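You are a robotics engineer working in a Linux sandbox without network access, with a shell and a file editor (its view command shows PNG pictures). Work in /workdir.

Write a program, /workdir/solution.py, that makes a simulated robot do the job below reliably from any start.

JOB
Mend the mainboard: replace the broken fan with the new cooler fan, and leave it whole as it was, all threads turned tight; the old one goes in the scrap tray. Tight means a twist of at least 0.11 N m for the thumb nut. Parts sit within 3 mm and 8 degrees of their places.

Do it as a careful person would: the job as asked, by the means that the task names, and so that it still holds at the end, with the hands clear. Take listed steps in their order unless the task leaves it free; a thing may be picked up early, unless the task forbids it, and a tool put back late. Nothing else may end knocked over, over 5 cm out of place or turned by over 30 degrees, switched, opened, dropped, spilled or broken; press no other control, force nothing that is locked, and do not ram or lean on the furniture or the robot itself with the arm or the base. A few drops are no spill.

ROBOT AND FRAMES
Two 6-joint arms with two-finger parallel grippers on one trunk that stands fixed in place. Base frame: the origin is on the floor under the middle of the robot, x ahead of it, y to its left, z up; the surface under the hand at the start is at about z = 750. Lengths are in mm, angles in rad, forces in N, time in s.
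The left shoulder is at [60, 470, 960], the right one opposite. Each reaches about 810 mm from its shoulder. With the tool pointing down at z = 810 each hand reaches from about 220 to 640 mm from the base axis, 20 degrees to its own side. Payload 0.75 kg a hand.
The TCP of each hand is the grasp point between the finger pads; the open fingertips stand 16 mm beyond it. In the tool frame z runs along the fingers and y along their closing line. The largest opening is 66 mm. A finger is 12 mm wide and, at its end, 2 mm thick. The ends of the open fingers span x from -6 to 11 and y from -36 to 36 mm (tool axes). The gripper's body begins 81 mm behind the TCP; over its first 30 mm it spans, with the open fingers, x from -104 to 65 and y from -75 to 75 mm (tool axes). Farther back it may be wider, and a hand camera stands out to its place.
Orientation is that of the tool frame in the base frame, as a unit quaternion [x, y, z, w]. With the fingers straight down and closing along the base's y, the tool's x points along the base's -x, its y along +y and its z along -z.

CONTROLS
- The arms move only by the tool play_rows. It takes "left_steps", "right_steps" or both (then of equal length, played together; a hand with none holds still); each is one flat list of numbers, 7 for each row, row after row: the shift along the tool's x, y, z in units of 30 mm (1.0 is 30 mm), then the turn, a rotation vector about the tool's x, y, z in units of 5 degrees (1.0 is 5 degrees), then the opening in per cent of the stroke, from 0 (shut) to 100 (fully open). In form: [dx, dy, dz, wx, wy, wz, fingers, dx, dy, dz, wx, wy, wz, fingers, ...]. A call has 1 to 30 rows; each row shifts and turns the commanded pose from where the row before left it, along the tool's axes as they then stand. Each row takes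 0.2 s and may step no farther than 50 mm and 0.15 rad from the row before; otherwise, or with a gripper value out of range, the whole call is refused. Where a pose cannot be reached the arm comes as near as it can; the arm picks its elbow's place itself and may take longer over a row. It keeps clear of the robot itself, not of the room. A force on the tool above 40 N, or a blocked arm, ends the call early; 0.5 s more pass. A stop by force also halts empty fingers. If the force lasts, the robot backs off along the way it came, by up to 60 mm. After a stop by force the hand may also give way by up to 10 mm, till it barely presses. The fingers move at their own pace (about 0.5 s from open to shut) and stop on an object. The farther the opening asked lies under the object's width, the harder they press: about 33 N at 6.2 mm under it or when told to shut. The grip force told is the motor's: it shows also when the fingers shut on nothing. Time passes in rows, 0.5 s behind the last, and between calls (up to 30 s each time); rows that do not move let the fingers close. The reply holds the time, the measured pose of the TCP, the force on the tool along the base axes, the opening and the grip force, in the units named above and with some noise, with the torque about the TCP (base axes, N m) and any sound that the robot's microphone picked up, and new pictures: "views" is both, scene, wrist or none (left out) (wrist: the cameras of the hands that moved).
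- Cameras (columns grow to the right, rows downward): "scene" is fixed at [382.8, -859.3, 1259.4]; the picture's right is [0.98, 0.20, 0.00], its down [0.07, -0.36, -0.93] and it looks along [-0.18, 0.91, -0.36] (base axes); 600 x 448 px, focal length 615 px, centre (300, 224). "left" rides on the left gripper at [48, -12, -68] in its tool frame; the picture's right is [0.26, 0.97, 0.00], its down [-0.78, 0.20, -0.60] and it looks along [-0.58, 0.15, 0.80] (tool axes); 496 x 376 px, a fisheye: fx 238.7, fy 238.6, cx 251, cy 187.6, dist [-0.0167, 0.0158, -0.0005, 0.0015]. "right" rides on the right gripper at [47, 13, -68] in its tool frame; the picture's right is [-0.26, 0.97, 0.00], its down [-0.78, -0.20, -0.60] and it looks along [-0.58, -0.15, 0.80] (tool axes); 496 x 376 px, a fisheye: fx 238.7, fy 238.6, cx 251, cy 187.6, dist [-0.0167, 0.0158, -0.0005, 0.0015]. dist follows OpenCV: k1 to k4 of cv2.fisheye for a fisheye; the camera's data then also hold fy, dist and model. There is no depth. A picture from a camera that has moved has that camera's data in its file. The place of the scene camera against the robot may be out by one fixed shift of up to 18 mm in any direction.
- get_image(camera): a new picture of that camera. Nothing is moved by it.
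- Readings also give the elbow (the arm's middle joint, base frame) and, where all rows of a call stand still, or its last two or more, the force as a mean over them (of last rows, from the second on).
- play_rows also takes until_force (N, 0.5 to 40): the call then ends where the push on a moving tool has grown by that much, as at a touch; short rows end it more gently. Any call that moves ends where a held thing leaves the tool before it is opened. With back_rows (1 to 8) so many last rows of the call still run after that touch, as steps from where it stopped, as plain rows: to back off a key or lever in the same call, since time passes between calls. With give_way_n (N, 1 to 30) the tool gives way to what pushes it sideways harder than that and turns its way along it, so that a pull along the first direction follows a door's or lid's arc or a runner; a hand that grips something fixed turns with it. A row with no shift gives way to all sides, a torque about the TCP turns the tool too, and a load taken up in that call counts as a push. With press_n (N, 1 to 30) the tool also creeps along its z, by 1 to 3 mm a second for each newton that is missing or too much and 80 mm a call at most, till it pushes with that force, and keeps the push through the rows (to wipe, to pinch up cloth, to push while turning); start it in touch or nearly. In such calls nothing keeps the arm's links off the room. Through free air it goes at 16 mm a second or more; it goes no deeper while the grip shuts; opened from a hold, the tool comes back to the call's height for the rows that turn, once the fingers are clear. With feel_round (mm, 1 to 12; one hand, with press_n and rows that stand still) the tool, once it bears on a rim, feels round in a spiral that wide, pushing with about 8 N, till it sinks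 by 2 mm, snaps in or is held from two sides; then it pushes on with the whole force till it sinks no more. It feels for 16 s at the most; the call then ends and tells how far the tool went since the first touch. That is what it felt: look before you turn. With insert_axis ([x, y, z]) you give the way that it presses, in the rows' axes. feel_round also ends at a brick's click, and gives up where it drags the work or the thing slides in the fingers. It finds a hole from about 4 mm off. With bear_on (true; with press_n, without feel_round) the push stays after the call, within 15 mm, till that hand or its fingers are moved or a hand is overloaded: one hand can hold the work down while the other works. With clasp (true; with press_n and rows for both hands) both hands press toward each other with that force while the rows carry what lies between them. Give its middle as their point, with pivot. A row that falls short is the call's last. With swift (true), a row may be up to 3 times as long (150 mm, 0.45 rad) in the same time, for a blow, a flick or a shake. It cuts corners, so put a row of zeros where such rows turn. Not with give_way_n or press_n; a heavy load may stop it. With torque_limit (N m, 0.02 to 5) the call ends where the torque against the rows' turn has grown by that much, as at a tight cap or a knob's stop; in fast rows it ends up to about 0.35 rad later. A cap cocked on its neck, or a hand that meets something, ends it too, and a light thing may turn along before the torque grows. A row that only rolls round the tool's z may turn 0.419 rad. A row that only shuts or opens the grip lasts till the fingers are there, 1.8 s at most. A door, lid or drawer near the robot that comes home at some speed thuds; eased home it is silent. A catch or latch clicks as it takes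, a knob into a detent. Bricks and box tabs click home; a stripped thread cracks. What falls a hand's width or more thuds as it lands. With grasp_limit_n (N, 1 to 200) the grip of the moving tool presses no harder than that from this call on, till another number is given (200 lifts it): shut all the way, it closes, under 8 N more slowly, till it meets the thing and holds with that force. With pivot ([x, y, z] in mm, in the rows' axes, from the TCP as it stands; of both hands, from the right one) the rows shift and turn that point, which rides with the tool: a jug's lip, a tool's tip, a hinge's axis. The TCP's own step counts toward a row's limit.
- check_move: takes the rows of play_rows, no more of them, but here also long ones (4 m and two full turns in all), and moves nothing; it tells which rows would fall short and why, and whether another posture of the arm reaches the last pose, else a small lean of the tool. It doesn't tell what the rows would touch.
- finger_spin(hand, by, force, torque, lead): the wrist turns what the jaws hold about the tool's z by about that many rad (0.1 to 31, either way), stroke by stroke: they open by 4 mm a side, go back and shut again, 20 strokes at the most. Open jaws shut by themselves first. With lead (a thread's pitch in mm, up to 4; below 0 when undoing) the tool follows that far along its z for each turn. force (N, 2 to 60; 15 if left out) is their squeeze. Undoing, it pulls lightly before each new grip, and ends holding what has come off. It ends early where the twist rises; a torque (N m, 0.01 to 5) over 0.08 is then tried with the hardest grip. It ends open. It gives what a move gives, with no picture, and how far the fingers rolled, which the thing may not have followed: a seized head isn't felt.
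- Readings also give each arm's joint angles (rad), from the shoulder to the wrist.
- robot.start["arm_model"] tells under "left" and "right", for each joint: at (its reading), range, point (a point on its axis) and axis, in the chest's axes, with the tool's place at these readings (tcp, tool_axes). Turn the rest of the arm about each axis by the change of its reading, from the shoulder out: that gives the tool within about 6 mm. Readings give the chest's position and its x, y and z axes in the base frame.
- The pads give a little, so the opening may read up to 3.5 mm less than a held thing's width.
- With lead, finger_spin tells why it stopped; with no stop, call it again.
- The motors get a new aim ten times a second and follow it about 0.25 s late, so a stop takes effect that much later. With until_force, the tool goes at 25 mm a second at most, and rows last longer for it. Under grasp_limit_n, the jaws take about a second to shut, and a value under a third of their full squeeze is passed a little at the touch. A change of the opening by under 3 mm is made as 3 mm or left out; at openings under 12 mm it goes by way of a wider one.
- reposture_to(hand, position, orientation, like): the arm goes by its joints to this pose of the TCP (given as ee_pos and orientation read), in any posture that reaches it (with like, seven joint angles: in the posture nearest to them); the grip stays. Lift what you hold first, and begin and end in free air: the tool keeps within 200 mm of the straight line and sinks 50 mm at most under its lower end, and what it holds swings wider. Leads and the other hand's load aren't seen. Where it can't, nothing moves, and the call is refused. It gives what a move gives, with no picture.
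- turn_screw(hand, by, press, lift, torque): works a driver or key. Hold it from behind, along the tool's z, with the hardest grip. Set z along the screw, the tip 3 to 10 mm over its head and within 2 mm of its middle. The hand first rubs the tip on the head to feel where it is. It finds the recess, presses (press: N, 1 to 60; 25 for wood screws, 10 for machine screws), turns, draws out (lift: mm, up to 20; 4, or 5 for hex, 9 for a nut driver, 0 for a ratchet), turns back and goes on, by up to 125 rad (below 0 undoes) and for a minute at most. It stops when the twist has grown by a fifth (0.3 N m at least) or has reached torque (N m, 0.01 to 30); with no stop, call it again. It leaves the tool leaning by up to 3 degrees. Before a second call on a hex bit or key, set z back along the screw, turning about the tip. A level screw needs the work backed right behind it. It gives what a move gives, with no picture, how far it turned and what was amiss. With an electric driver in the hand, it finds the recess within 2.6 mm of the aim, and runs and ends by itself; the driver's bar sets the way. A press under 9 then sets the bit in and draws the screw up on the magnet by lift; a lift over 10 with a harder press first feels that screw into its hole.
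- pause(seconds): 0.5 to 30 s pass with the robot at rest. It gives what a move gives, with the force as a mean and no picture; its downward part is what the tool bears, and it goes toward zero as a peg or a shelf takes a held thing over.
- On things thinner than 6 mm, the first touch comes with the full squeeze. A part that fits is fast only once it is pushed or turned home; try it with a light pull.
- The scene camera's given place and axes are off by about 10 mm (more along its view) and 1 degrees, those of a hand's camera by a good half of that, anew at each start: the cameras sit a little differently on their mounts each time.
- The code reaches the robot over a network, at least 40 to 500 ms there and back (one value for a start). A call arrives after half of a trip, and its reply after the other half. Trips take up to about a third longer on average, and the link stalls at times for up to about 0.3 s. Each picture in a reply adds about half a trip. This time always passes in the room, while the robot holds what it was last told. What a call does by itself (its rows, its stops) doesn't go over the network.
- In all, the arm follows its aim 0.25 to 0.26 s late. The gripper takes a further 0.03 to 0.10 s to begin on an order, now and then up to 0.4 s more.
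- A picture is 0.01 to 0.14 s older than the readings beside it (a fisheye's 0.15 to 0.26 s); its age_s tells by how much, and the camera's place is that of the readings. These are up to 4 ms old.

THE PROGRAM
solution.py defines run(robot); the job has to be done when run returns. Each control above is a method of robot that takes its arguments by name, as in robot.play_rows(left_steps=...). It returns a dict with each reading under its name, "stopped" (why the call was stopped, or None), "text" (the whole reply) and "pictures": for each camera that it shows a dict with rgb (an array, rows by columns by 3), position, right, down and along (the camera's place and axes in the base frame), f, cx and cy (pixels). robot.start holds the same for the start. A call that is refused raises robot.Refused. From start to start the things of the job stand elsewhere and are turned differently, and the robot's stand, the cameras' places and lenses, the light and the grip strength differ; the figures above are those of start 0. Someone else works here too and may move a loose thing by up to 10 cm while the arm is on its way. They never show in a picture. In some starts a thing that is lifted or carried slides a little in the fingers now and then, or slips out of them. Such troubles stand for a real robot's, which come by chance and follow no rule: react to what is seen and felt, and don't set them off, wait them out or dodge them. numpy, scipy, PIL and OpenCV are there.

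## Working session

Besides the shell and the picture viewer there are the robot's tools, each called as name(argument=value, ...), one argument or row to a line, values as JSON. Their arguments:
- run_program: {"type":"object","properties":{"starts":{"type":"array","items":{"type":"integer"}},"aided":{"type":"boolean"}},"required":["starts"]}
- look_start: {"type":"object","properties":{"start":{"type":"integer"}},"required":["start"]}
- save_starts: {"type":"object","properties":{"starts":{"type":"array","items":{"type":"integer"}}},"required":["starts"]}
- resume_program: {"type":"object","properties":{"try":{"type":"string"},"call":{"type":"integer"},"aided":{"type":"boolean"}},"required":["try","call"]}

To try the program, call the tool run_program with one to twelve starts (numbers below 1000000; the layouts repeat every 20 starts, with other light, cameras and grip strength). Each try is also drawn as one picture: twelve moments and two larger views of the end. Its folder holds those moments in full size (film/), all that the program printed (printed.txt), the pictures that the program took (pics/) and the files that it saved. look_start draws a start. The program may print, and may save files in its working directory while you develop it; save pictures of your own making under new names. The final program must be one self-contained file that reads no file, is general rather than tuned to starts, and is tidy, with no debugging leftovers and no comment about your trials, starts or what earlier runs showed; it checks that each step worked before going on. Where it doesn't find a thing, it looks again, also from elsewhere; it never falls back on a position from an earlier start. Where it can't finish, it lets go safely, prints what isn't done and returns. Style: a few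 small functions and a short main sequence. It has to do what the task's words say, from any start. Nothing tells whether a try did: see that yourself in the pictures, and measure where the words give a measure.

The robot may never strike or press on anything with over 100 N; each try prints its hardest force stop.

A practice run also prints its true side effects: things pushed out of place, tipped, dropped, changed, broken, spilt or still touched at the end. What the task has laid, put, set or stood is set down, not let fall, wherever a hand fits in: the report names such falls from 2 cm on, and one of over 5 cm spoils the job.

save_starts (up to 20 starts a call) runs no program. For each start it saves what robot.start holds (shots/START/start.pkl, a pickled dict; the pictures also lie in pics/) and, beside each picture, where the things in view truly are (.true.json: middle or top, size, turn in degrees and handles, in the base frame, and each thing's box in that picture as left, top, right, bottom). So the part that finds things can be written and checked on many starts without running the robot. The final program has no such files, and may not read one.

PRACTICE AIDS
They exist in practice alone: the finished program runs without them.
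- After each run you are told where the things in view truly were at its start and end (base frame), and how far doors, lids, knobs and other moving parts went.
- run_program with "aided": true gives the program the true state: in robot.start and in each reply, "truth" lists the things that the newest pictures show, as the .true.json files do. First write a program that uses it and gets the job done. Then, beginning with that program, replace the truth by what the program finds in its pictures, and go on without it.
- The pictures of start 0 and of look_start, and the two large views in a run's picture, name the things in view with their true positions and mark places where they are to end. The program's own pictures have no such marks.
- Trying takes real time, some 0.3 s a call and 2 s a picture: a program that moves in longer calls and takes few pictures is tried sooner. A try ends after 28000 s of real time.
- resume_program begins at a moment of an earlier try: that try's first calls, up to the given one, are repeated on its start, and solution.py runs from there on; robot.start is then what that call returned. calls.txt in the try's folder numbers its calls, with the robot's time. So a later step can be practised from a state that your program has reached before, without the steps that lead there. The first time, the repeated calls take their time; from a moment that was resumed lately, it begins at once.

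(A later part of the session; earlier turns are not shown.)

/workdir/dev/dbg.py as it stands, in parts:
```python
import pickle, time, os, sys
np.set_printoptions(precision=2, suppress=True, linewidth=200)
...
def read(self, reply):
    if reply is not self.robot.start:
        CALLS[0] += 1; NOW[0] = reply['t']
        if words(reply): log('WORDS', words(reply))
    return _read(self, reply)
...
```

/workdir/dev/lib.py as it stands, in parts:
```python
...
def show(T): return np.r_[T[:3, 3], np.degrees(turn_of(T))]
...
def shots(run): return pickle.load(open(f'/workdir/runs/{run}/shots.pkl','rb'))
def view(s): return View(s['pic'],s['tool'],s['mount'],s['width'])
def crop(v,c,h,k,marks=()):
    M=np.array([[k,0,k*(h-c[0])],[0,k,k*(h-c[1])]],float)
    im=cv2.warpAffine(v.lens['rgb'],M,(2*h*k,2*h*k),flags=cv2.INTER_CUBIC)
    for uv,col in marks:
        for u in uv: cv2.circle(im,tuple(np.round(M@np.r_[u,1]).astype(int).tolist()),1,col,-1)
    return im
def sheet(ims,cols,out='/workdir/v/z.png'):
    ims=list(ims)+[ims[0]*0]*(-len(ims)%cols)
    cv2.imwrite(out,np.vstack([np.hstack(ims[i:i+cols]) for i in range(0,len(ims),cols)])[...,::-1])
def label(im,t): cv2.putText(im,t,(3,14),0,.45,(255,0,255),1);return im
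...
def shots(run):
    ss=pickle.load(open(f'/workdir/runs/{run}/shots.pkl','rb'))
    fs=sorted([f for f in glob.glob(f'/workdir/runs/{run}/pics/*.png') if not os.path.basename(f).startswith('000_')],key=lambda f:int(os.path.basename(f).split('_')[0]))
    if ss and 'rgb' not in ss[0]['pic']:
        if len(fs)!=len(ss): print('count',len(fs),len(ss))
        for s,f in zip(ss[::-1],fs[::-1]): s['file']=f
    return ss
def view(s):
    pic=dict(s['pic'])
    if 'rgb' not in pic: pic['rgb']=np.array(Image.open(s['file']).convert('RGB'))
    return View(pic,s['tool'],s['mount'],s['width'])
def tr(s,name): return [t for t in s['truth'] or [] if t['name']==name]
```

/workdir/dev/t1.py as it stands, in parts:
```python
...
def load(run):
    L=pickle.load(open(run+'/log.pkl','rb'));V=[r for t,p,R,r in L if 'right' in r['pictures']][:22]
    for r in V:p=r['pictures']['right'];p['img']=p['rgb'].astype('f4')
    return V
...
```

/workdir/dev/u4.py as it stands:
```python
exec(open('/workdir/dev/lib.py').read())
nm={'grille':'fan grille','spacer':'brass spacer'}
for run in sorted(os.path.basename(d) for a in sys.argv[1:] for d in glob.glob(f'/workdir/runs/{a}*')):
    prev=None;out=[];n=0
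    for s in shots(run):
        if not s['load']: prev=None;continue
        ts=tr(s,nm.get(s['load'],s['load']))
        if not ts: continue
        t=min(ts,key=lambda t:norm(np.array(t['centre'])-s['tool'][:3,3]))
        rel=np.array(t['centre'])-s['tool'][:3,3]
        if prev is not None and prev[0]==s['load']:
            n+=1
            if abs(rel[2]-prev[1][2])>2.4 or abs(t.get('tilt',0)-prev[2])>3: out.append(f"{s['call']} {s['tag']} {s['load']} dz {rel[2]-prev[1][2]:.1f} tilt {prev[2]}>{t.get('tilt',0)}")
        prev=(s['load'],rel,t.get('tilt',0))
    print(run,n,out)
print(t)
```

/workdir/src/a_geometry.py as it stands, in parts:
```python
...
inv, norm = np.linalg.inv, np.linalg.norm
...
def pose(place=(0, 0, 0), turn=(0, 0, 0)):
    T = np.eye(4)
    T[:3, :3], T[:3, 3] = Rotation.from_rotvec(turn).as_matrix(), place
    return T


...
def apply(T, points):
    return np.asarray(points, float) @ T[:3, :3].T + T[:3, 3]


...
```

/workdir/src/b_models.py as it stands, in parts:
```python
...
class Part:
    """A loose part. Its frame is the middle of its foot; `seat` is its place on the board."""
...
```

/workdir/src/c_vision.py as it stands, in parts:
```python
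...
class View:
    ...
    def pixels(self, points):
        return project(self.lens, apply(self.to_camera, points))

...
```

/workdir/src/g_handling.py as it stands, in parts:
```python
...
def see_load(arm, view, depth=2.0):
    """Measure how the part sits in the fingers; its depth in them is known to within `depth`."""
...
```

View /workdir/v/z.png

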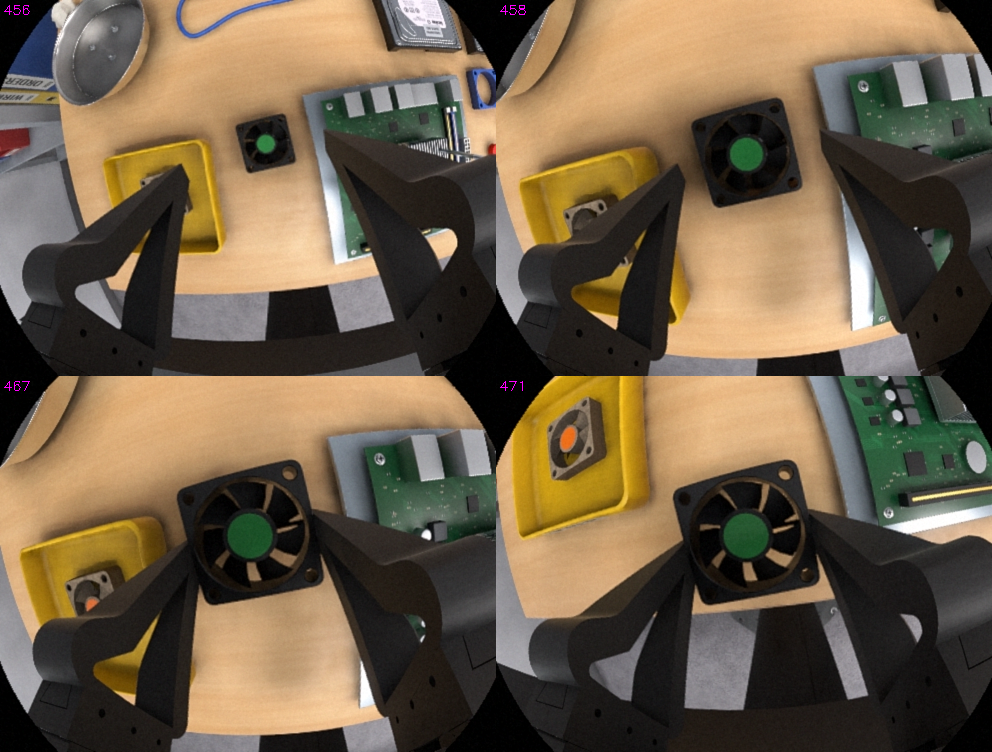

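```bash
cd /workdir && awk '/===== put_on thumb/{f=1} f' runs/023_start28/log.txt | grep -v " hue" | head -42 | cut -c1-130; echo; grep -v " hue" runs/023_start20/log.txt | grep -B22 -A12 -m1 "MISHAP stopped" | cut -c1-130; grep -v " hue" runs/023_start20/log.txt | grep -B12 -A12 -m1 "MISHAP the thumb nut has" | cut -c1-130
```

```text
1123 ===== put_on thumb nut call 708
1126 look take_from_bench<put_on 710
1126   peaks [0.94 0.49 0.45]
1126   fit thumb nut 0.87 0.87 0 [ 0.63  0.24 -0.12 -0.07 -0.16  0.  ]
1126 seen thumb nut [ 243.19 -378.63  750.41    0.      0.    -15.39]
1129 look take_from_bench<put_on 712
1129   peaks [0.94]
1129   fit thumb nut 0.94 0.94 0 [-0.08 -0.11 -0.12 -0.04  0.13  0.  ]
1129 seen thumb nut [ 244.08 -376.72  750.28    0.      0.    -15.39]
1132   settled 1 [-0.54 -0.18  0.4 ]
1134 shut thumb nut 16.9 32.5 call 716
1137 look take_from_bench<put_on 718
1137   fit thumb nut 0.76 0.76 0 [-1.28 -0.04  0.35 -0.15  0.93  0.  ]
1142 look over_seat<put_on 721
1142   fit thumb nut 0.8 0.8 0 [-0.19  0.22  0.65 -0.17 -0.61 -0.  ]
1142   board 0.98 0 [-0.09 -0.16  0.28 -0.21 -0.13  0.06]
1146   settled 2 [0.74 0.01 0.18]
1147   sink 1.5 0.71 4.5
1148   sink 3.0 0.46 4.0
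1149   sink 4.5 -0.11 5.5
1150   sink 6.0 1.35 7.2
1151   sink 7.5 2.72 16.7
1151   touch 1.77 [-2.7, -3.4, 16.7]
1152   settled 0 [ 0.36 -0.55 -0.07]
1153 look line_up<start_nut 731
1153   fit thumb nut 0.23 0.58 29 [-3.31  0.3   0.12 -0.16  5.75 -0.01]
1153   board 1.0 0 [-0.26  0.34  0.01 -0.05 -0.12 -0.29]
1167   settled 11 [0.44 0.55 0.92]
1168   sink 1.5 3.32 16.7
1169   sink 3.0 4.86 16.8
1170   sink 4.5 5.98 18.7
1171   sink 6.0 6.1 17.3
1172   sink 7.5 5.29 16.4
1172   peck [4.26 2.72 5.17] [-1.9, -3.7, 16.4]
1175 WORDS heard: thud
1176 look round_nut<tighten 752
1176   board 0.86 0 [-1.33  1.25  0.11  0.15  0.79  0.01]
1176   fit thumb nut 0.37 0.5 7 None
1176 MISHAP the thumb nut is not on its stud call 752
1193 look find_board<recover 758
1193   board 0.9 0 [ 0.31 -0.89  0.45  0.08 -0.11  1.32]
1193 ===== put_on thumb nut call 758

1104   slide 0 [-0.7  -1.29 26.8  -0.02 -0.16 -0.26] [0.9, 1.5, 3.0] [-0.93 -0.72]
1106   slide 0 [-0.55  0.3  22.53  0.06  0.04 -0.27] [-3.4, -5.2, 1.7] [-0.51  0.05]
1107   slide 0 [-0.59 -0.55 18.61  0.11 -0.03 -0.14] [0.4, 1.9, 3.3] [-0.18 -0.13]
1108   slide 0 [ 0.15 -0.36 14.7  -0.2   0.03 -0.16] [-6.9, -8.0, 1.0] [0.17 0.2 ]
1109   slide 0 [-0.05 -0.3  10.82 -0.19  0.1  -0.24] [0.9, 0.9, 3.1] [0.08 0.42]
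1110   slide 0 [-0.17 -0.14  5.56 -0.19  0.17 -0.19] [0.9, -0.7, 3.6] [0.11 0.6 ]
1111   slide 0 [-0.   -0.21 -0.27 -0.36  0.25 -0.16] [1.3, -0.9, 5.9] [0.21 0.68]
1117 look over_seat<check_seat 629
1117   board 0.94 0 [-0.15 -0.96 -0.14 -0.2   0.05 -0.14]
1117   fit dust filter 0.88 0.88 0 [ 0.26  0.49  0.49 -1.75  1.19 -0.58]
1117 seat dust filter [ 0.26  0.49  0.49 -1.75  1.19 -0.58]
1117 ===== put_on grille call 629
1123 look take_from_bench<put_on 631
1123   peaks [0.81]
1123   fit grille 0.81 0.81 0 [ 0.43 -0.56 -0.87 -0.09  0.12 -0.26]
1123 seen grille [ 264.12 -391.97  747.06    0.      0.      1.2 ]
1126 look take_from_bench<put_on 633
1126   peaks [0.83]
1126   fit grille 0.78 0.78 0 [-0.02 -0.08  0.96 -0.08  0.3   0.12]
1126 seen grille [ 263.1  -391.05  748.01    0.      0.      1.32]
1133   settled 4 [ 0.38 -0.31 -0.84]
1135 WORDS stops so far: 1, the hardest at 40 N | stopped in row 2 (right hand): the force on the tool passed its limit at 40 N (t
1135 MISHAP stopped in row 2 (right hand): the force on the tool passed its limit at 40 N (the readings are from after the stop); 
1137 WORDS stops so far: 1, the hardest at 40 N
1138 WORDS stops so far: 1, the hardest at 40 N
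1144 WORDS stops so far: 1, the hardest at 40 N
1148 WORDS stops so far: 1, the hardest at 40 N
1149 WORDS stops so far: 1, the hardest at 40 N
1149 look find_board<recover 645
1149   board 0.88 0 [-10.66   0.73  -0.55   0.19  -0.16  -1.32]
1149 ===== put_on grille call 645
1154 WORDS stops so far: 1, the hardest at 40 N
1155 WORDS stops so far: 1, the hardest at 40 N
1155 look take_from_bench<put_on 647
1155   peaks [0.82]
1670   board 0.85 0 [-0.72 -1.3  -0.01 -0.04  0.07 -0.4 ]
1672 WORDS stops so far: 1, the hardest at 40 N
1673 WORDS stops so far: 1, the hardest at 40 N
1674 WORDS stops so far: 1, the hardest at 40 N
1675 WORDS stops so far: 1, the hardest at 40 N
1676 WORDS stops so far: 1, the hardest at 40 N
1677 WORDS stops so far: 1, the hardest at 40 N
1679 WORDS stops so far: 1, the hardest at 40 N
1680 WORDS stops so far: 1, the hardest at 40 N
1681 WORDS stops so far: 1, the hardest at 40 N
1681   settled 8 [ 0.38  0.39 -0.01]
1682 WORDS stops so far: 1, the hardest at 40 N
1682 MISHAP the thumb nut has slipped call 1029
1683 WORDS stops so far: 1, the hardest at 40 N
1683 dropped thumb nut [ 310.47 -172.32  875.07    2.06  164.2    -0.47]
1685 WORDS stops so far: 1, the hardest at 40 N
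1687 WORDS stops so far: 1, the hardest at 40 N
1692 WORDS stops so far: 1, the hardest at 40 N
1693 WORDS stops so far: 1, the hardest at 40 N
1693 look find_board<recover 1034
1693   board 0.9 1 [-19.11   0.38  -0.75   0.19  -0.27  -0.33]
1693 ===== put_on thumb nut call 1034
1697 WORDS stops so far: 1, the hardest at 40 N
1698 WORDS stops so far: 1, the hardest at 40 N
1698 look look_at<views_round 1036
```

```bash
cd /workdir && sed -i 's/if words(reply): log/if re.sub(r"stops so far[^|]*", "", words(reply)).strip(): log/; s/^import pickle, time, os, sys/import pickle, time, os, sys, re/' dev/dbg.py; grep -v -E " hue|WORDS" runs/023_start20/log.txt | grep -B26 -m1 "MISHAP the thumb nut has" | cut -c1-130;  python3 - <<'E'
exec(open('/workdir/dev/lib.py').read())
ims=[]
for run,calls in(('023_start28',(718,721,731)),('023_start20',range(1000,1030))):
  for s in shots(run):
    if s['call'] in calls and s['load']:
        t=min(tr(s,'thumb nut'),key=lambda t:norm(np.array(t['centre'])-s['tool'][:3,3]))
        print(s['call'],s['tag'],np.array(t['centre'])-s['tool'][:3,3],t.get('tilt'),show(s['held']))
        v=view(s);ims.append(label(crop(v,v.pixels(apply(s['tool'],(3,0,12))),45,3),str(s['call'])))
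sheet(ims[:8],4)
E
```

```text
1635   sink 4.5 2.53 14.8
1635   peck [-0.24  0.08  5.52] [-1.5, -1.3, 14.8]
1637   settled 1 [-0.35 -0.27  0.75]
1638 look line_up<start_nut 991
1638   fit thumb nut 0.87 0.87 0 [-1.02  0.05 -0.04  0.13  1.22 -0.  ]
1638   board 0.86 0 [-0.81 -1.84  0.17  0.02 -0.04 -0.87]
1643   settled 3 [-0.2  -0.64  0.17]
1644   sink 1.5 1.62 4.7
1645   sink 3.0 1.1 11.1
1646   sink 4.5 2.54 14.1
1646   peck [0.17 0.16 5.54] [-1.9, -1.2, 14.1]
1651   settled 3 [-1.09 -0.45  0.61]
1652 look line_up<start_nut 1003
1652   fit thumb nut 0.84 0.84 0 [-1.21 -0.18 -0.    0.02  0.11 -0.  ]
1652   board 0.88 0 [-1.55 -2.74 -0.22  0.01 -0.01 -1.22]
1663   settled 8 [ 0.17 -0.37 -0.15]
1664   sink 1.5 0.15 7.5
1665   sink 3.0 1.59 6.1
1666   sink 4.5 3.05 10.3
1667   sink 6.0 3.99 14.0
1667   peck [0.08 0.02 5.4 ] [-1.7, -2.2, 14.0]
1670   settled 1 [ 0.39 -0.4   1.21]
1670 look line_up<start_nut 1019
1670   fit thumb nut 0.91 0.91 0 [-1.16  0.18  0.01  0.03  0.85 -0.  ]
1670   board 0.85 0 [-0.72 -1.3  -0.01 -0.04  0.07 -0.4 ]
1681   settled 8 [ 0.38  0.39 -0.01]
1682 MISHAP the thumb nut has slipped call 1029
718 take_from_bench<put_on [ -4.6    3.33 -11.7 ] 2 [   5.63    0.     18.01   -1.52 -179.57    0.17]
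721 over_seat<put_on [ -4.02   3.14 -12.08] 2 [   6.9    -0.06   17.65   -1.51 -178.64   -0.07]
731 line_up<start_nut [ -5.02   3.48 -12.38] 0 [   7.06    0.16   15.22   -1.52 -179.26   -0.34]
1003 line_up<start_nut [ -6.52  -3.41 -10.94] 1 [  12.42    0.19   13.49   -0.17 -165.5     0.3 ]
1019 line_up<start_nut [ -7.1   -3.09 -10.83] 0 [  13.6     0.01   13.19   -0.16 -165.39    0.32]
```

View /workdir/v/z.png

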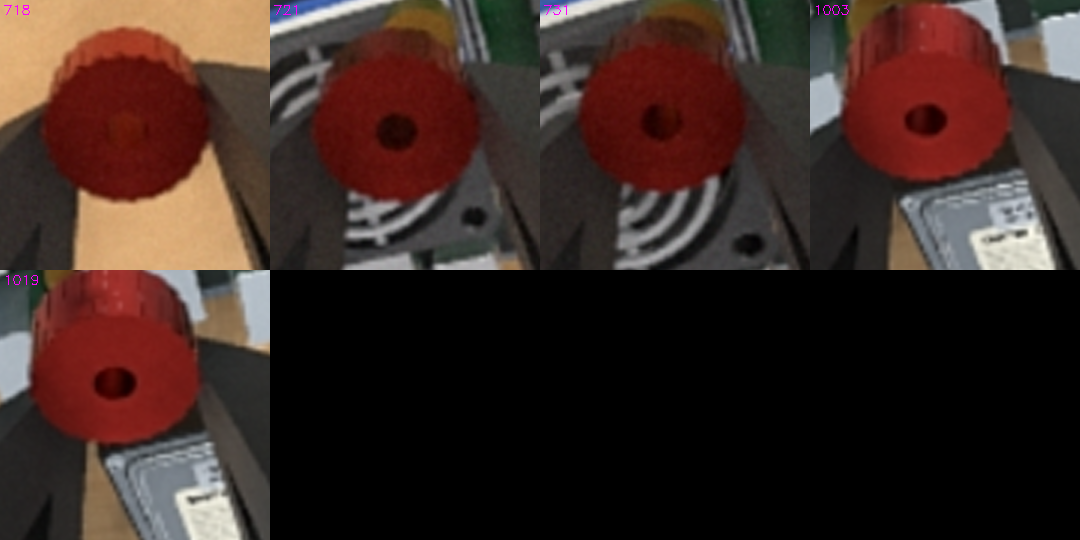

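```bash
cd /workdir && grep -v -E " hue|WORDS" runs/023_start20/log.txt | awk '/===== put_on thumb/{n++} n==2' | head -42 | cut -c1-110; grep -h " touch " runs/022*/log.txt runs/023*/log.txt | awk '{printf "%s ",$3}'; echo; grep -h " peck " runs/022*/log.txt runs/023*/log.txt | tr -d '[]' | awk '{printf "%s ",$5}'
```

```text
1481 ===== put_on thumb nut call 861
1485 look take_from_bench<put_on 863
1485   peaks [0.96 0.45 0.45]
1485   fit thumb nut 0.85 0.85 0 [ 0.13  0.1  -0.19 -0.09 -0.12  0.  ]
1485 seen thumb nut [ 284.11 -300.43  749.94    0.      0.      1.03]
1488 look take_from_bench<put_on 865
1488   peaks [0.91 0.56 0.43]
1488   fit thumb nut 0.9 0.9 0 [-0.2  -0.34  0.14 -0.02  0.34  0.  ]
1488 seen thumb nut [ 284.91 -299.77  750.09    0.      0.      1.03]
1491   settled 1 [0.58 0.   0.34]
1494 shut thumb nut 16.6 33.6 call 869
1496 look take_from_bench<put_on 871
1496   fit thumb nut 0.83 0.83 0 [-0.57 -0.05  0.33 -0.1   1.18  0.  ]
1502 look over_seat<put_on 874
1502   fit thumb nut 0.84 0.84 0 [-0.17  0.06  0.28 -0.17  0.23  0.  ]
1502   board 0.95 0 [-0.54  0.47 -0.1   0.2  -0.11  0.18]
1510   settled 5 [0.69 0.36 0.1 ]
1511   sink 1.5 -0.66 1.5
1512   sink 3.0 0.3 13.0
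1513   sink 4.5 -0.3 11.6
1514   sink 6.0 1.02 6.9
1515   sink 7.5 2.48 15.8
1515   touch 1.99 [-3.0, -4.3, 15.8]
1517   settled 0 [ 0.17  0.42 -0.87]
1517 look line_up<start_nut 887
1517   fit thumb nut 0.72 0.72 0 [-2.38  0.24 -0.02  0.08  3.69 -0.  ]
1517   board 0.93 0 [-0.29  0.16  0.08 -0.07  0.16 -0.02]
1533   settled 11 [-1.04  0.85 -1.68]
1534   sink 1.5 0.88 1.2
1535   sink 3.0 2.07 12.7
1535   peck [-0.7   0.9   6.55] [-0.2, 1.1, 12.7]
1537   settled 1 [ 0.18 -0.63  0.96]
1538 look line_up<start_nut 905
1538   fit thumb nut 0.25 0.65 29 [-0.26  0.13  0.04  0.51  1.22 -0.01]
1538   board 0.93 0 [-0.12 -0.81 -0.15 -0.13  0.04  0.5 ]
1554   settled 11 [-1.22  0.69 -0.93]
1555   sink 1.5 0.83 10.0
1556   sink 3.0 2.28 12.2
1557   sink 4.5 3.69 13.3
1558   sink 6.0 5.1 15.4
1558   peck [-0.49  1.18  6.6 ] [-3.9, -4.1, 15.4]
1559   settled 0 [-1.02 -0.45  0.01]
-0.16 -0.47 -0.16 -0.24 -0.38 -0.42 -0.15 -0.34 -0.43 -0.06 -1.0 1.99 -0.66 -0.91 -0.71 -0.79 -0.37 -0.28 -0.49 -0.55 -0.81 -0.61 1.77 -0.57 -0.65 -0.73 0.2 0.21 -0.6 
4.24 4.67 4.48 4.96 4.48 4.19 4.67 4.57 7.18 4.61 5.86 5.78 4.86 4.66 6.55 6.6 5.99 6.04 5.92 5.67 5.71 5.52 5.54 5.4 4.5 5.02 4.34 4.4 4.4 4.8 5.09 4.49 4.31 4.29 5.17 4.59 4.57 4.99 4.61 4.57 4.64 
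```

```bash
cd /workdir && cat > dev/mv.py <<'E'
exec(open('/workdir/dev/lib.py').read())
for run in sorted(os.path.basename(d) for a in sys.argv[1:] for d in glob.glob(f'/workdir/runs/{a}*')):
    last={};out=[];ptag=''
    for s in shots(run):
        for n in('mainboard','scrap tray'):
            t=tr(s,n)
            if t:
                c=np.array(t[0]['centre'])
                if n in last and norm(c-last[n][0])>2.3: out.append(f"{n[:5]} {(c-last[n][0])[:2]} {last[n][1]}-{s['call']} {last[n][2]}>{s['tag']}")
                last[n]=(c,s['call'],s['tag'])
    if out: print(run,*out[:7],sep='\n   ')
E
python3 dev/mv.py 022 023 | cut -c1-140
cat > dev/u11.py <<'E'
exec(open('/workdir/dev/lib.py').read())
import collections
R=collections.defaultdict(list)
P={'thumb nut':Part("thumb nut", 9, 12, (0,0,103.6), (-25, 16)),'spacer':Part("spacer", 6.5, 10, (0,0,93.6), (30, 75), 4.6),'grille':Part("grille", 25, 8, (0, 0, 85.6))}
class A: pass
for run in sorted(os.path.basename(d) for d in glob.glob('/workdir/runs/023*')):
    for s in shots(run):
        if s['load'] in P and s['tag'] in('over_seat<put_on','set_down<shift'):
            v=view(s);res=[]
            for dz in(0,-6,-6):
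                a=A();a.load=P[s['load']];a.held=s['held']@pose((0,0,dz*-1))
                try: see_load(a,v);res.append(a.held)
                except Mishap: res.append(None)
            if res[0] is not None:
                R[s['load']].append([*show(inv(s['held'])@res[0])[:3],*[99 if r is None else norm((r-res[0])[:3,3]) for r in res[1:]]])
for k,x in R.items():
    x=np.array(x);print(k,len(x),x[:,:3].mean(0),x[:,:3].std(0),np.percentile(x[:,3:],[25,50,75,90,97]))
E
python3 dev/u11.py
```

```text
022_start8
   scrap [1. 3.] 384-397 set_down<shift>set_down<shift
023_start18
   mainb [-2. -2.] 948-965 line_up<start_nut>line_up<start_nut
023_start20
   mainb [-2. -3.] 991-1003 line_up<start_nut>line_up<start_nut
023_start24
   scrap [2. 6.] 404-416 set_down<scrap>set_down<scrap
023_start26
   scrap [-1.  7.] 436-449 set_down<scrap>set_down<scrap
023_start27
   scrap [0. 5.] 429-442 set_down<scrap>set_down<scrap
thumb nut 45 [-0.06 -0.    0.1 ] [0.22 0.08 0.36] [0.15 0.23 0.35 0.48 0.77]
spacer 45 [-0.06  0.04  0.17] [0.22 0.12 0.53] [0.23 0.38 0.64 1.58 4.1 ]
grille 23 [-0.07 -0.03 -0.11] [0.27 0.08 0.63] [ 0.02  0.06  2.6  99.   99.  ]
```

```bash
cd /workdir && python3 dev/u4.py 023 | head -12 | cut -c1-200; python3 - <<'E'
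import pickle,glob,numpy as np
np.set_printoptions(precision=3,suppress=True,linewidth=200)
S={'left':[],'right':[]}
for f in glob.glob('runs/02[23]*/cp*.pkl'):
    if 'start19' in f: continue
    d=pickle.load(open(f,'rb'))
    for k in S: S[k].append(d[k]['sag'])
for k in S: print(k,np.percentile(S[k],[0,50,100],axis=0))
E
grep -v -E " hue|WORDS" runs/023_start31/log.txt | grep -B7 -A8 -m1 "MISHAP" | cut -c1-130; grep -v -E " hue|WORDS" runs/023_start26/log.txt | grep -B12 -A6 "MISHAP the left" | cut -c1-130; grep -h " tight " runs/023*/log.txt | awk '{printf "%s/%s ",$3,$4}'
```

```text
023_start18 30 ['383 set_down<shift broken fan dz -5.9 tilt 0>0']
023_start19 12 []
023_start20 37 ['431 set_down<scrap broken fan dz -5.1 tilt 1>0', '658 over_seat<put_on grille dz -6.4 tilt 0>1', '663 line_up<slide_on grille dz -0.1 tilt 1>5']
023_start22 29 []
023_start23 30 []
023_start24 27 []
023_start26 33 []
023_start27 26 []
023_start28 25 ['295 set_down<shift grille dz 2.4 tilt 0>0', '420 scrap<persist broken fan dz -5.3 tilt 1>3']
023_start29 28 ['351 set_down<shift air duct dz -4.8 tilt 1>1']
023_start30 29 []
023_start31 27 []
left [[-0.006 -0.013 -0.019 -0.026 -0.011 -0.008]
 [ 0.004  0.005 -0.006 -0.005  0.001  0.005]
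 [ 0.013  0.014  0.017  0.001  0.014  0.02 ]]
right [[-0.008 -0.038 -0.027 -0.017 -0.022 -0.016]
 [ 0.001 -0.005 -0.001  0.003 -0.001 -0.003]
 [ 0.012  0.012  0.04   0.022  0.015  0.019]]
 431 shift spacer right [ 337.5  -320.33  748.9     0.      0.      9.3 ] [  3.5   0.   18.2   0.  180.    0. ]
 436 look over_seat<take_from_stack 223
 436   board 0.87 0 [-0.03 -0.52  0.1  -0.01 -0.04 -0.09]
 441   settled 3 [ 0.43  0.01 -0.67]
 443 shut spacer 11.8 33.0 call 229
 446 look take_from_stack<shift 231
 446   fit spacer 0.33 0.5 29 None
 446 MISHAP the spacer does not sit well in the fingers call 231
 455 look set_down<recover 236
 455   fit spacer 0.38 0.59 29 [ 0.66  0.82 -5.09 -0.37 -6.8   0.01]
 457   settled 0 [0.61 1.01 1.28]
 458   sink 1.5 0.43 2.8
 459   sink 3.0 -0.94 2.2
 460   sink 4.5 -0.65 2.2
 461   sink 6.0 0.04 3.5
 462   sink 7.5 0.84 5.6
 783   fit cooler fan 0.86 0.86 0 [ 0.59 -0.61  0.5   0.16  0.02 -0.17]
 783 seen cooler fan [433.61  89.33 747.78   0.     0.     9.36]
 785 look take_from_bench<shift 457
 785   peaks [0.85 0.62]
 785   fit cooler fan 0.87 0.87 0 [0.59 0.16 0.31 0.31 0.08 0.24]
 785 seen cooler fan [433.17  89.59 748.09   0.     0.     9.6 ]
 789   settled 2 [ 0.44 -0.32 -0.52]
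 792 shut cooler fan 48.8 32.7 call 462
 794 look take_from_bench<shift 464
 794   fit cooler fan 0.67 0.67 29 [-0.44  0.31  0.56  0.46  0.71  0.09]
 801 look set_down<shift 468
 801   fit cooler fan 0.68 0.69 29 [-0.03 -0.09  0.03  0.08 -0.24 -0.18]
 801 MISHAP the left hand cannot reach [308.  24. 778.] call 468
 810 look set_down<recover 472
 810   fit cooler fan 0.71 0.71 0 [ 0.04  0.15 -0.14 -0.01  0.22  0.26]
 812   settled 0 [-0.   -0.92  0.79]
 813   sink 1.5 -0.25 3.0
 814   sink 3.0 -0.13 2.6
 815   sink 4.5 -1.37 1.9
0.18/0 0.18/0 0.21/0 0.21/0 0.2/0 0.2/1 0.21/1 0.21/1 0.25/0 0.17/3 0.19/0 0.18/2 0.2/2 0.19/0 0.2/1 0.17/3 0.18/0 0.2/0 0.21/0 
```

```bash
cd /workdir; ls; wc -l src/*.py; cat build.py; cat src/a_geometry.py src/b_models.py
```

```text
build.py
dev
mont.py
pics
runs
shots
solution.py
src
src_v1
src_v2
start0
v
   60 src/a_geometry.py
   99 src/b_models.py
  212 src/c_vision.py
  204 src/d_arm.py
   68 src/e_calibrate.py
  110 src/f_bench.py
  223 src/g_handling.py
  136 src/h_job.py
 1112 total
import sys,glob,re
final='--final' in sys.argv
parts=sorted(glob.glob('/workdir/src/[a-y]_*.py'))
s=''.join(open(p).read() for p in parts)
if final:
    s=''.join(l for l in s.splitlines(True) if not re.match(r'\s*(log|checkpoint)\(',l))
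for extra in sys.argv[1:]:
    if not extra.startswith('--'): s+='\n'+open(extra).read()
open('/workdir/solution.py','w').write(s.rstrip()+'\n')
compile(s,'solution.py','exec');print(len(s.splitlines()),'lines')
"""Replace the mainboard's broken fan with the new one and build the stack up again."""
import cv2
import numpy as np
from scipy.ndimage import distance_transform_edt, gaussian_filter1d, map_coordinates
from scipy.optimize import least_squares
from scipy.spatial.transform import Rotation

inv, norm = np.linalg.inv, np.linalg.norm
TABLE = 750.0
DICE = np.random.default_rng(0)


class Trouble(Exception):
    """A step did not work and cannot be mended."""


class Mishap(Exception):
    """A part slipped or was not where it should be; the step begins again."""


# ---------------------------------------------------------------- poses

def pose(place=(0, 0, 0), turn=(0, 0, 0)):
    T = np.eye(4)
    T[:3, :3], T[:3, 3] = Rotation.from_rotvec(turn).as_matrix(), place
    return T


def upright(x, y, z, yaw=0.0):
    return pose((x, y, z), (0, 0, yaw))


def turn_of(T):
    return Rotation.from_matrix(T[:3, :3]).as_rotvec()


def yaw_of(T):
    return np.arctan2(T[1, 0] - T[0, 1], T[0, 0] + T[1, 1])


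def raised(T, height):
    return pose((0, 0, height)) @ T


def levelled(T):
    return upright(*T[:3, 3], yaw_of(T))


def apart(A, B):
    return norm(A[:2, 3] - B[:2, 3])


def apply(T, points):
    return np.asarray(points, float) @ T[:3, :3].T + T[:3, 3]


def hand_down(place, yaw=0.0, lean=0.0):
    """Tool pose with the fingers down, leaning about their closing line."""
    return upright(*place, yaw) @ pose(turn=(0, np.pi - lean, 0))


# ---------------------------------------------------------------- shapes of the things
# A shape is a table of edge points: x, y, outward normal, foot and top height,
# the colour direction in which the inside is brighter, and a flag for thin lines.

ANY, BRIGHT, GOLD = (0, 0, 0), (1, .5, 1), (1, .7, -.3)


def prism(x, y, half_x, half_y, radius, foot, top, tint=ANY, step=3.0):
    """Upright box with rounded corners; a foot of nan is not seen."""
    rows = []
    for angle in np.arange(4) * np.pi / 2:
        n = np.array([np.cos(angle), np.sin(angle)])
        t = np.array([-n[1], n[0]])
        out, half = abs(n) @ (half_x, half_y), abs(t) @ (half_x, half_y) - radius
        for s in np.linspace(-half, half, round(2 * half / step) + 2)[1:-1]:
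            rows.append([*(out * n + s * t), *n])
        count = max(2, round(radius * 1.6 / step)) if radius else 0
        for k in range(count):
            d = np.cos((k + .5) * np.pi / 2 / count) * n + np.sin((k + .5) * np.pi / 2 / count) * t
            rows.append([*((out - radius) * n + half * t + radius * d), *d])
    rest = [foot, top, *(np.array(tint) / max(norm(tint), 1)), 0]
    return np.c_[np.array(rows) + (x, y, 0, 0), np.tile(rest, (len(rows), 1))]


def disc(x, y, radius, foot, top, tint=ANY, step=1.0):
    return prism(x, y, radius, radius, radius, foot, top, tint, step)


def stripe(a, b, z, tint, count=20):
    t = np.subtract(b, a) / norm(np.subtract(b, a))
    rest = [-t[1], t[0], z, z, *(np.array(tint) / norm(tint)), 1]
    return np.c_[np.linspace(a, b, count), np.tile(rest, (count, 1))]


def block(half, radius, foot, top):
    """Corners of a square block with rounded edges."""
    outline = prism(0, 0, half, half, radius, foot, top, step=99)
    return np.vstack([outline[:, [0, 1, 4]], outline[:, [0, 1, 5]]])


# The mainboard on its mat, about the foot of the fan stack.
BOARD = np.vstack(
    [prism(.1, 0, 94.8, 99.75, 0, np.nan, 8.1, (-1, 0, 1), 5),
     prism(.2, 0, 84.8, 84.8, 0, 16.7, 17.4, (-1, -.4, -1), 5),
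     prism(-3.95, -77.9, 26.1, 5.05, 0, np.nan, 30.8, BRIGHT),
     disc(-51.8, 0, 10.6, np.nan, 21.7, BRIGHT, 3),
     stripe((-72, -16), (-72, 66), 28.6, GOLD)]
    + [stripe((-60, y), (50, y), 23.75, GOLD) for y in (-65.9, -55.9)]
    + [prism(x, y, 2.75, 2.8, 0, np.nan, 27.7, BRIGHT) for x in (-67.2, 55.6) for y in (-65.9, -55.9)]
    + [disc(-26 + 12.48 * k, 61.9, 3.35, 26.5, 26.5, BRIGHT, 3) for k in range(6)]
    + [prism(x, y, half, half, 0, 17.6, 19.1, (.5, -1, .3))
       for x, y, half in ((-54.75, -34.95, 8.9), (-53.25, 25.4, 4.4), (-52.8, 52.9, 6.95))]
    + [prism(74.9, y, 11.1, half, 0, top, top, BRIGHT) for y, half, top in
       ((-56, 7, 47.6), (-24, 16, 30.6), (9.9, 9, 45.6), (34.9, 9, 45.6), (57.9, 8, 33.6))])
# What stands in the hand's way on it: middle, half sizes and top.
BOARD_BOXES = ((0, 0, 95, 100, 18), (-4, -78, 26, 5, 31), (-6, -61, 64, 9, 28), (-72, 25, 5, 45, 29),
               (5, 55, 36, 12, 27), (75, 2, 11, 65, 48), (0, 0, 31, 31, 121))
STUDS, STUD_TOP = ((-20, 20), (20, -20)), 110.6
TRAY, TRAY_FLOOR = (65, 65, 30), 4.0  # half sizes and top of the scrap tray; height of its floor

# One finger with the jaws shut, in the tool frame: corners round it, and points of its outline in the hand's camera.
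TIP, PAD = 16.0, 3.5  # how far the fingertips stand beyond the TCP, and the middle of the pads beside it
FINGER = np.array([(9, 0, TIP), (-2, 0, TIP), (9, 2, TIP), (-2, 2, TIP), (16, 8, -11), (-12, 0, -17), (25, 0, -38),
                   (25, 14, -38), (-25, 0, -50), (-25, 14, -50), (32, 0, -48), (32, 18, -48)], float)
FINGER_OUTLINE = np.vstack([np.linspace((8.6, .85, TIP), (13.2, 7.7, -4), 9)[1:],
                            np.linspace((8.6, 0, TIP), (-1.4, 0, TIP), 7)[1:-1],
                            np.linspace((-1.4, 0, TIP), (-5, 0, -4), 9)[1:]])
GRIPPER = np.array([(x, y, -81) for x in np.linspace(-104, 65, 6) for y in np.linspace(-75, 75, 5)]
                   + [(x, y, -60) for x in (35, 70) for y in (-35, 0, 35)])


def fingers(width, finger=FINGER):
    return [(finger + (0, width / 2, 0)) * (1, side, 1) for side in (1, -1)]


class Part:
    """A loose part. Its frame is the middle of its foot; `seat` is its place on the board."""

    def __init__(self, name, half, height, seat, hues=None, hue_radius=5.0, seated=True):
        self.name, self.half, self.height, self.seat = name, half, height, upright(*seat)
        self.hues, self.hue_radius = hues, hue_radius
        self.round, self.threaded = half < 20, "nut" in name
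        self.opening = min(2 * half + 13, 64)
        self.body = block(half, 4, 0, height)
        self.seated, self.place, self.found = seated, None, False  # `place` is where it lies when off its seat
        if self.round:
            foot, bore = (2.8, 2.1) if self.threaded else (0, 2.7)
            lines = [disc(0, 0, half, foot, height), disc(0, 0, half, height, np.nan),
                     disc(0, 0, bore, height, height, step=.7)]
        else:
            lines = [prism(0, 0, half, half, 4, 0, height, step=2), disc(0, 0, 22.5, height, height, step=4)]
            lines += [disc(x, y, 2.45, height, height) for x in (-20, 20) for y in (-20, 20)]
            lines += [disc(0, 0, 8.4, height, height, step=1.5)] * ("fan" in name)
        self.shape = np.vstack(lines)

    def grip(self, yaw=0.0, lean=0.0):
        """The tool's pose against the part, with the fingertips a little over its foot."""
        return hand_down((0, 0, 2.2 + 5 * abs(np.sin(lean))), yaw, lean) @ pose((-PAD, 0, -TIP))
```

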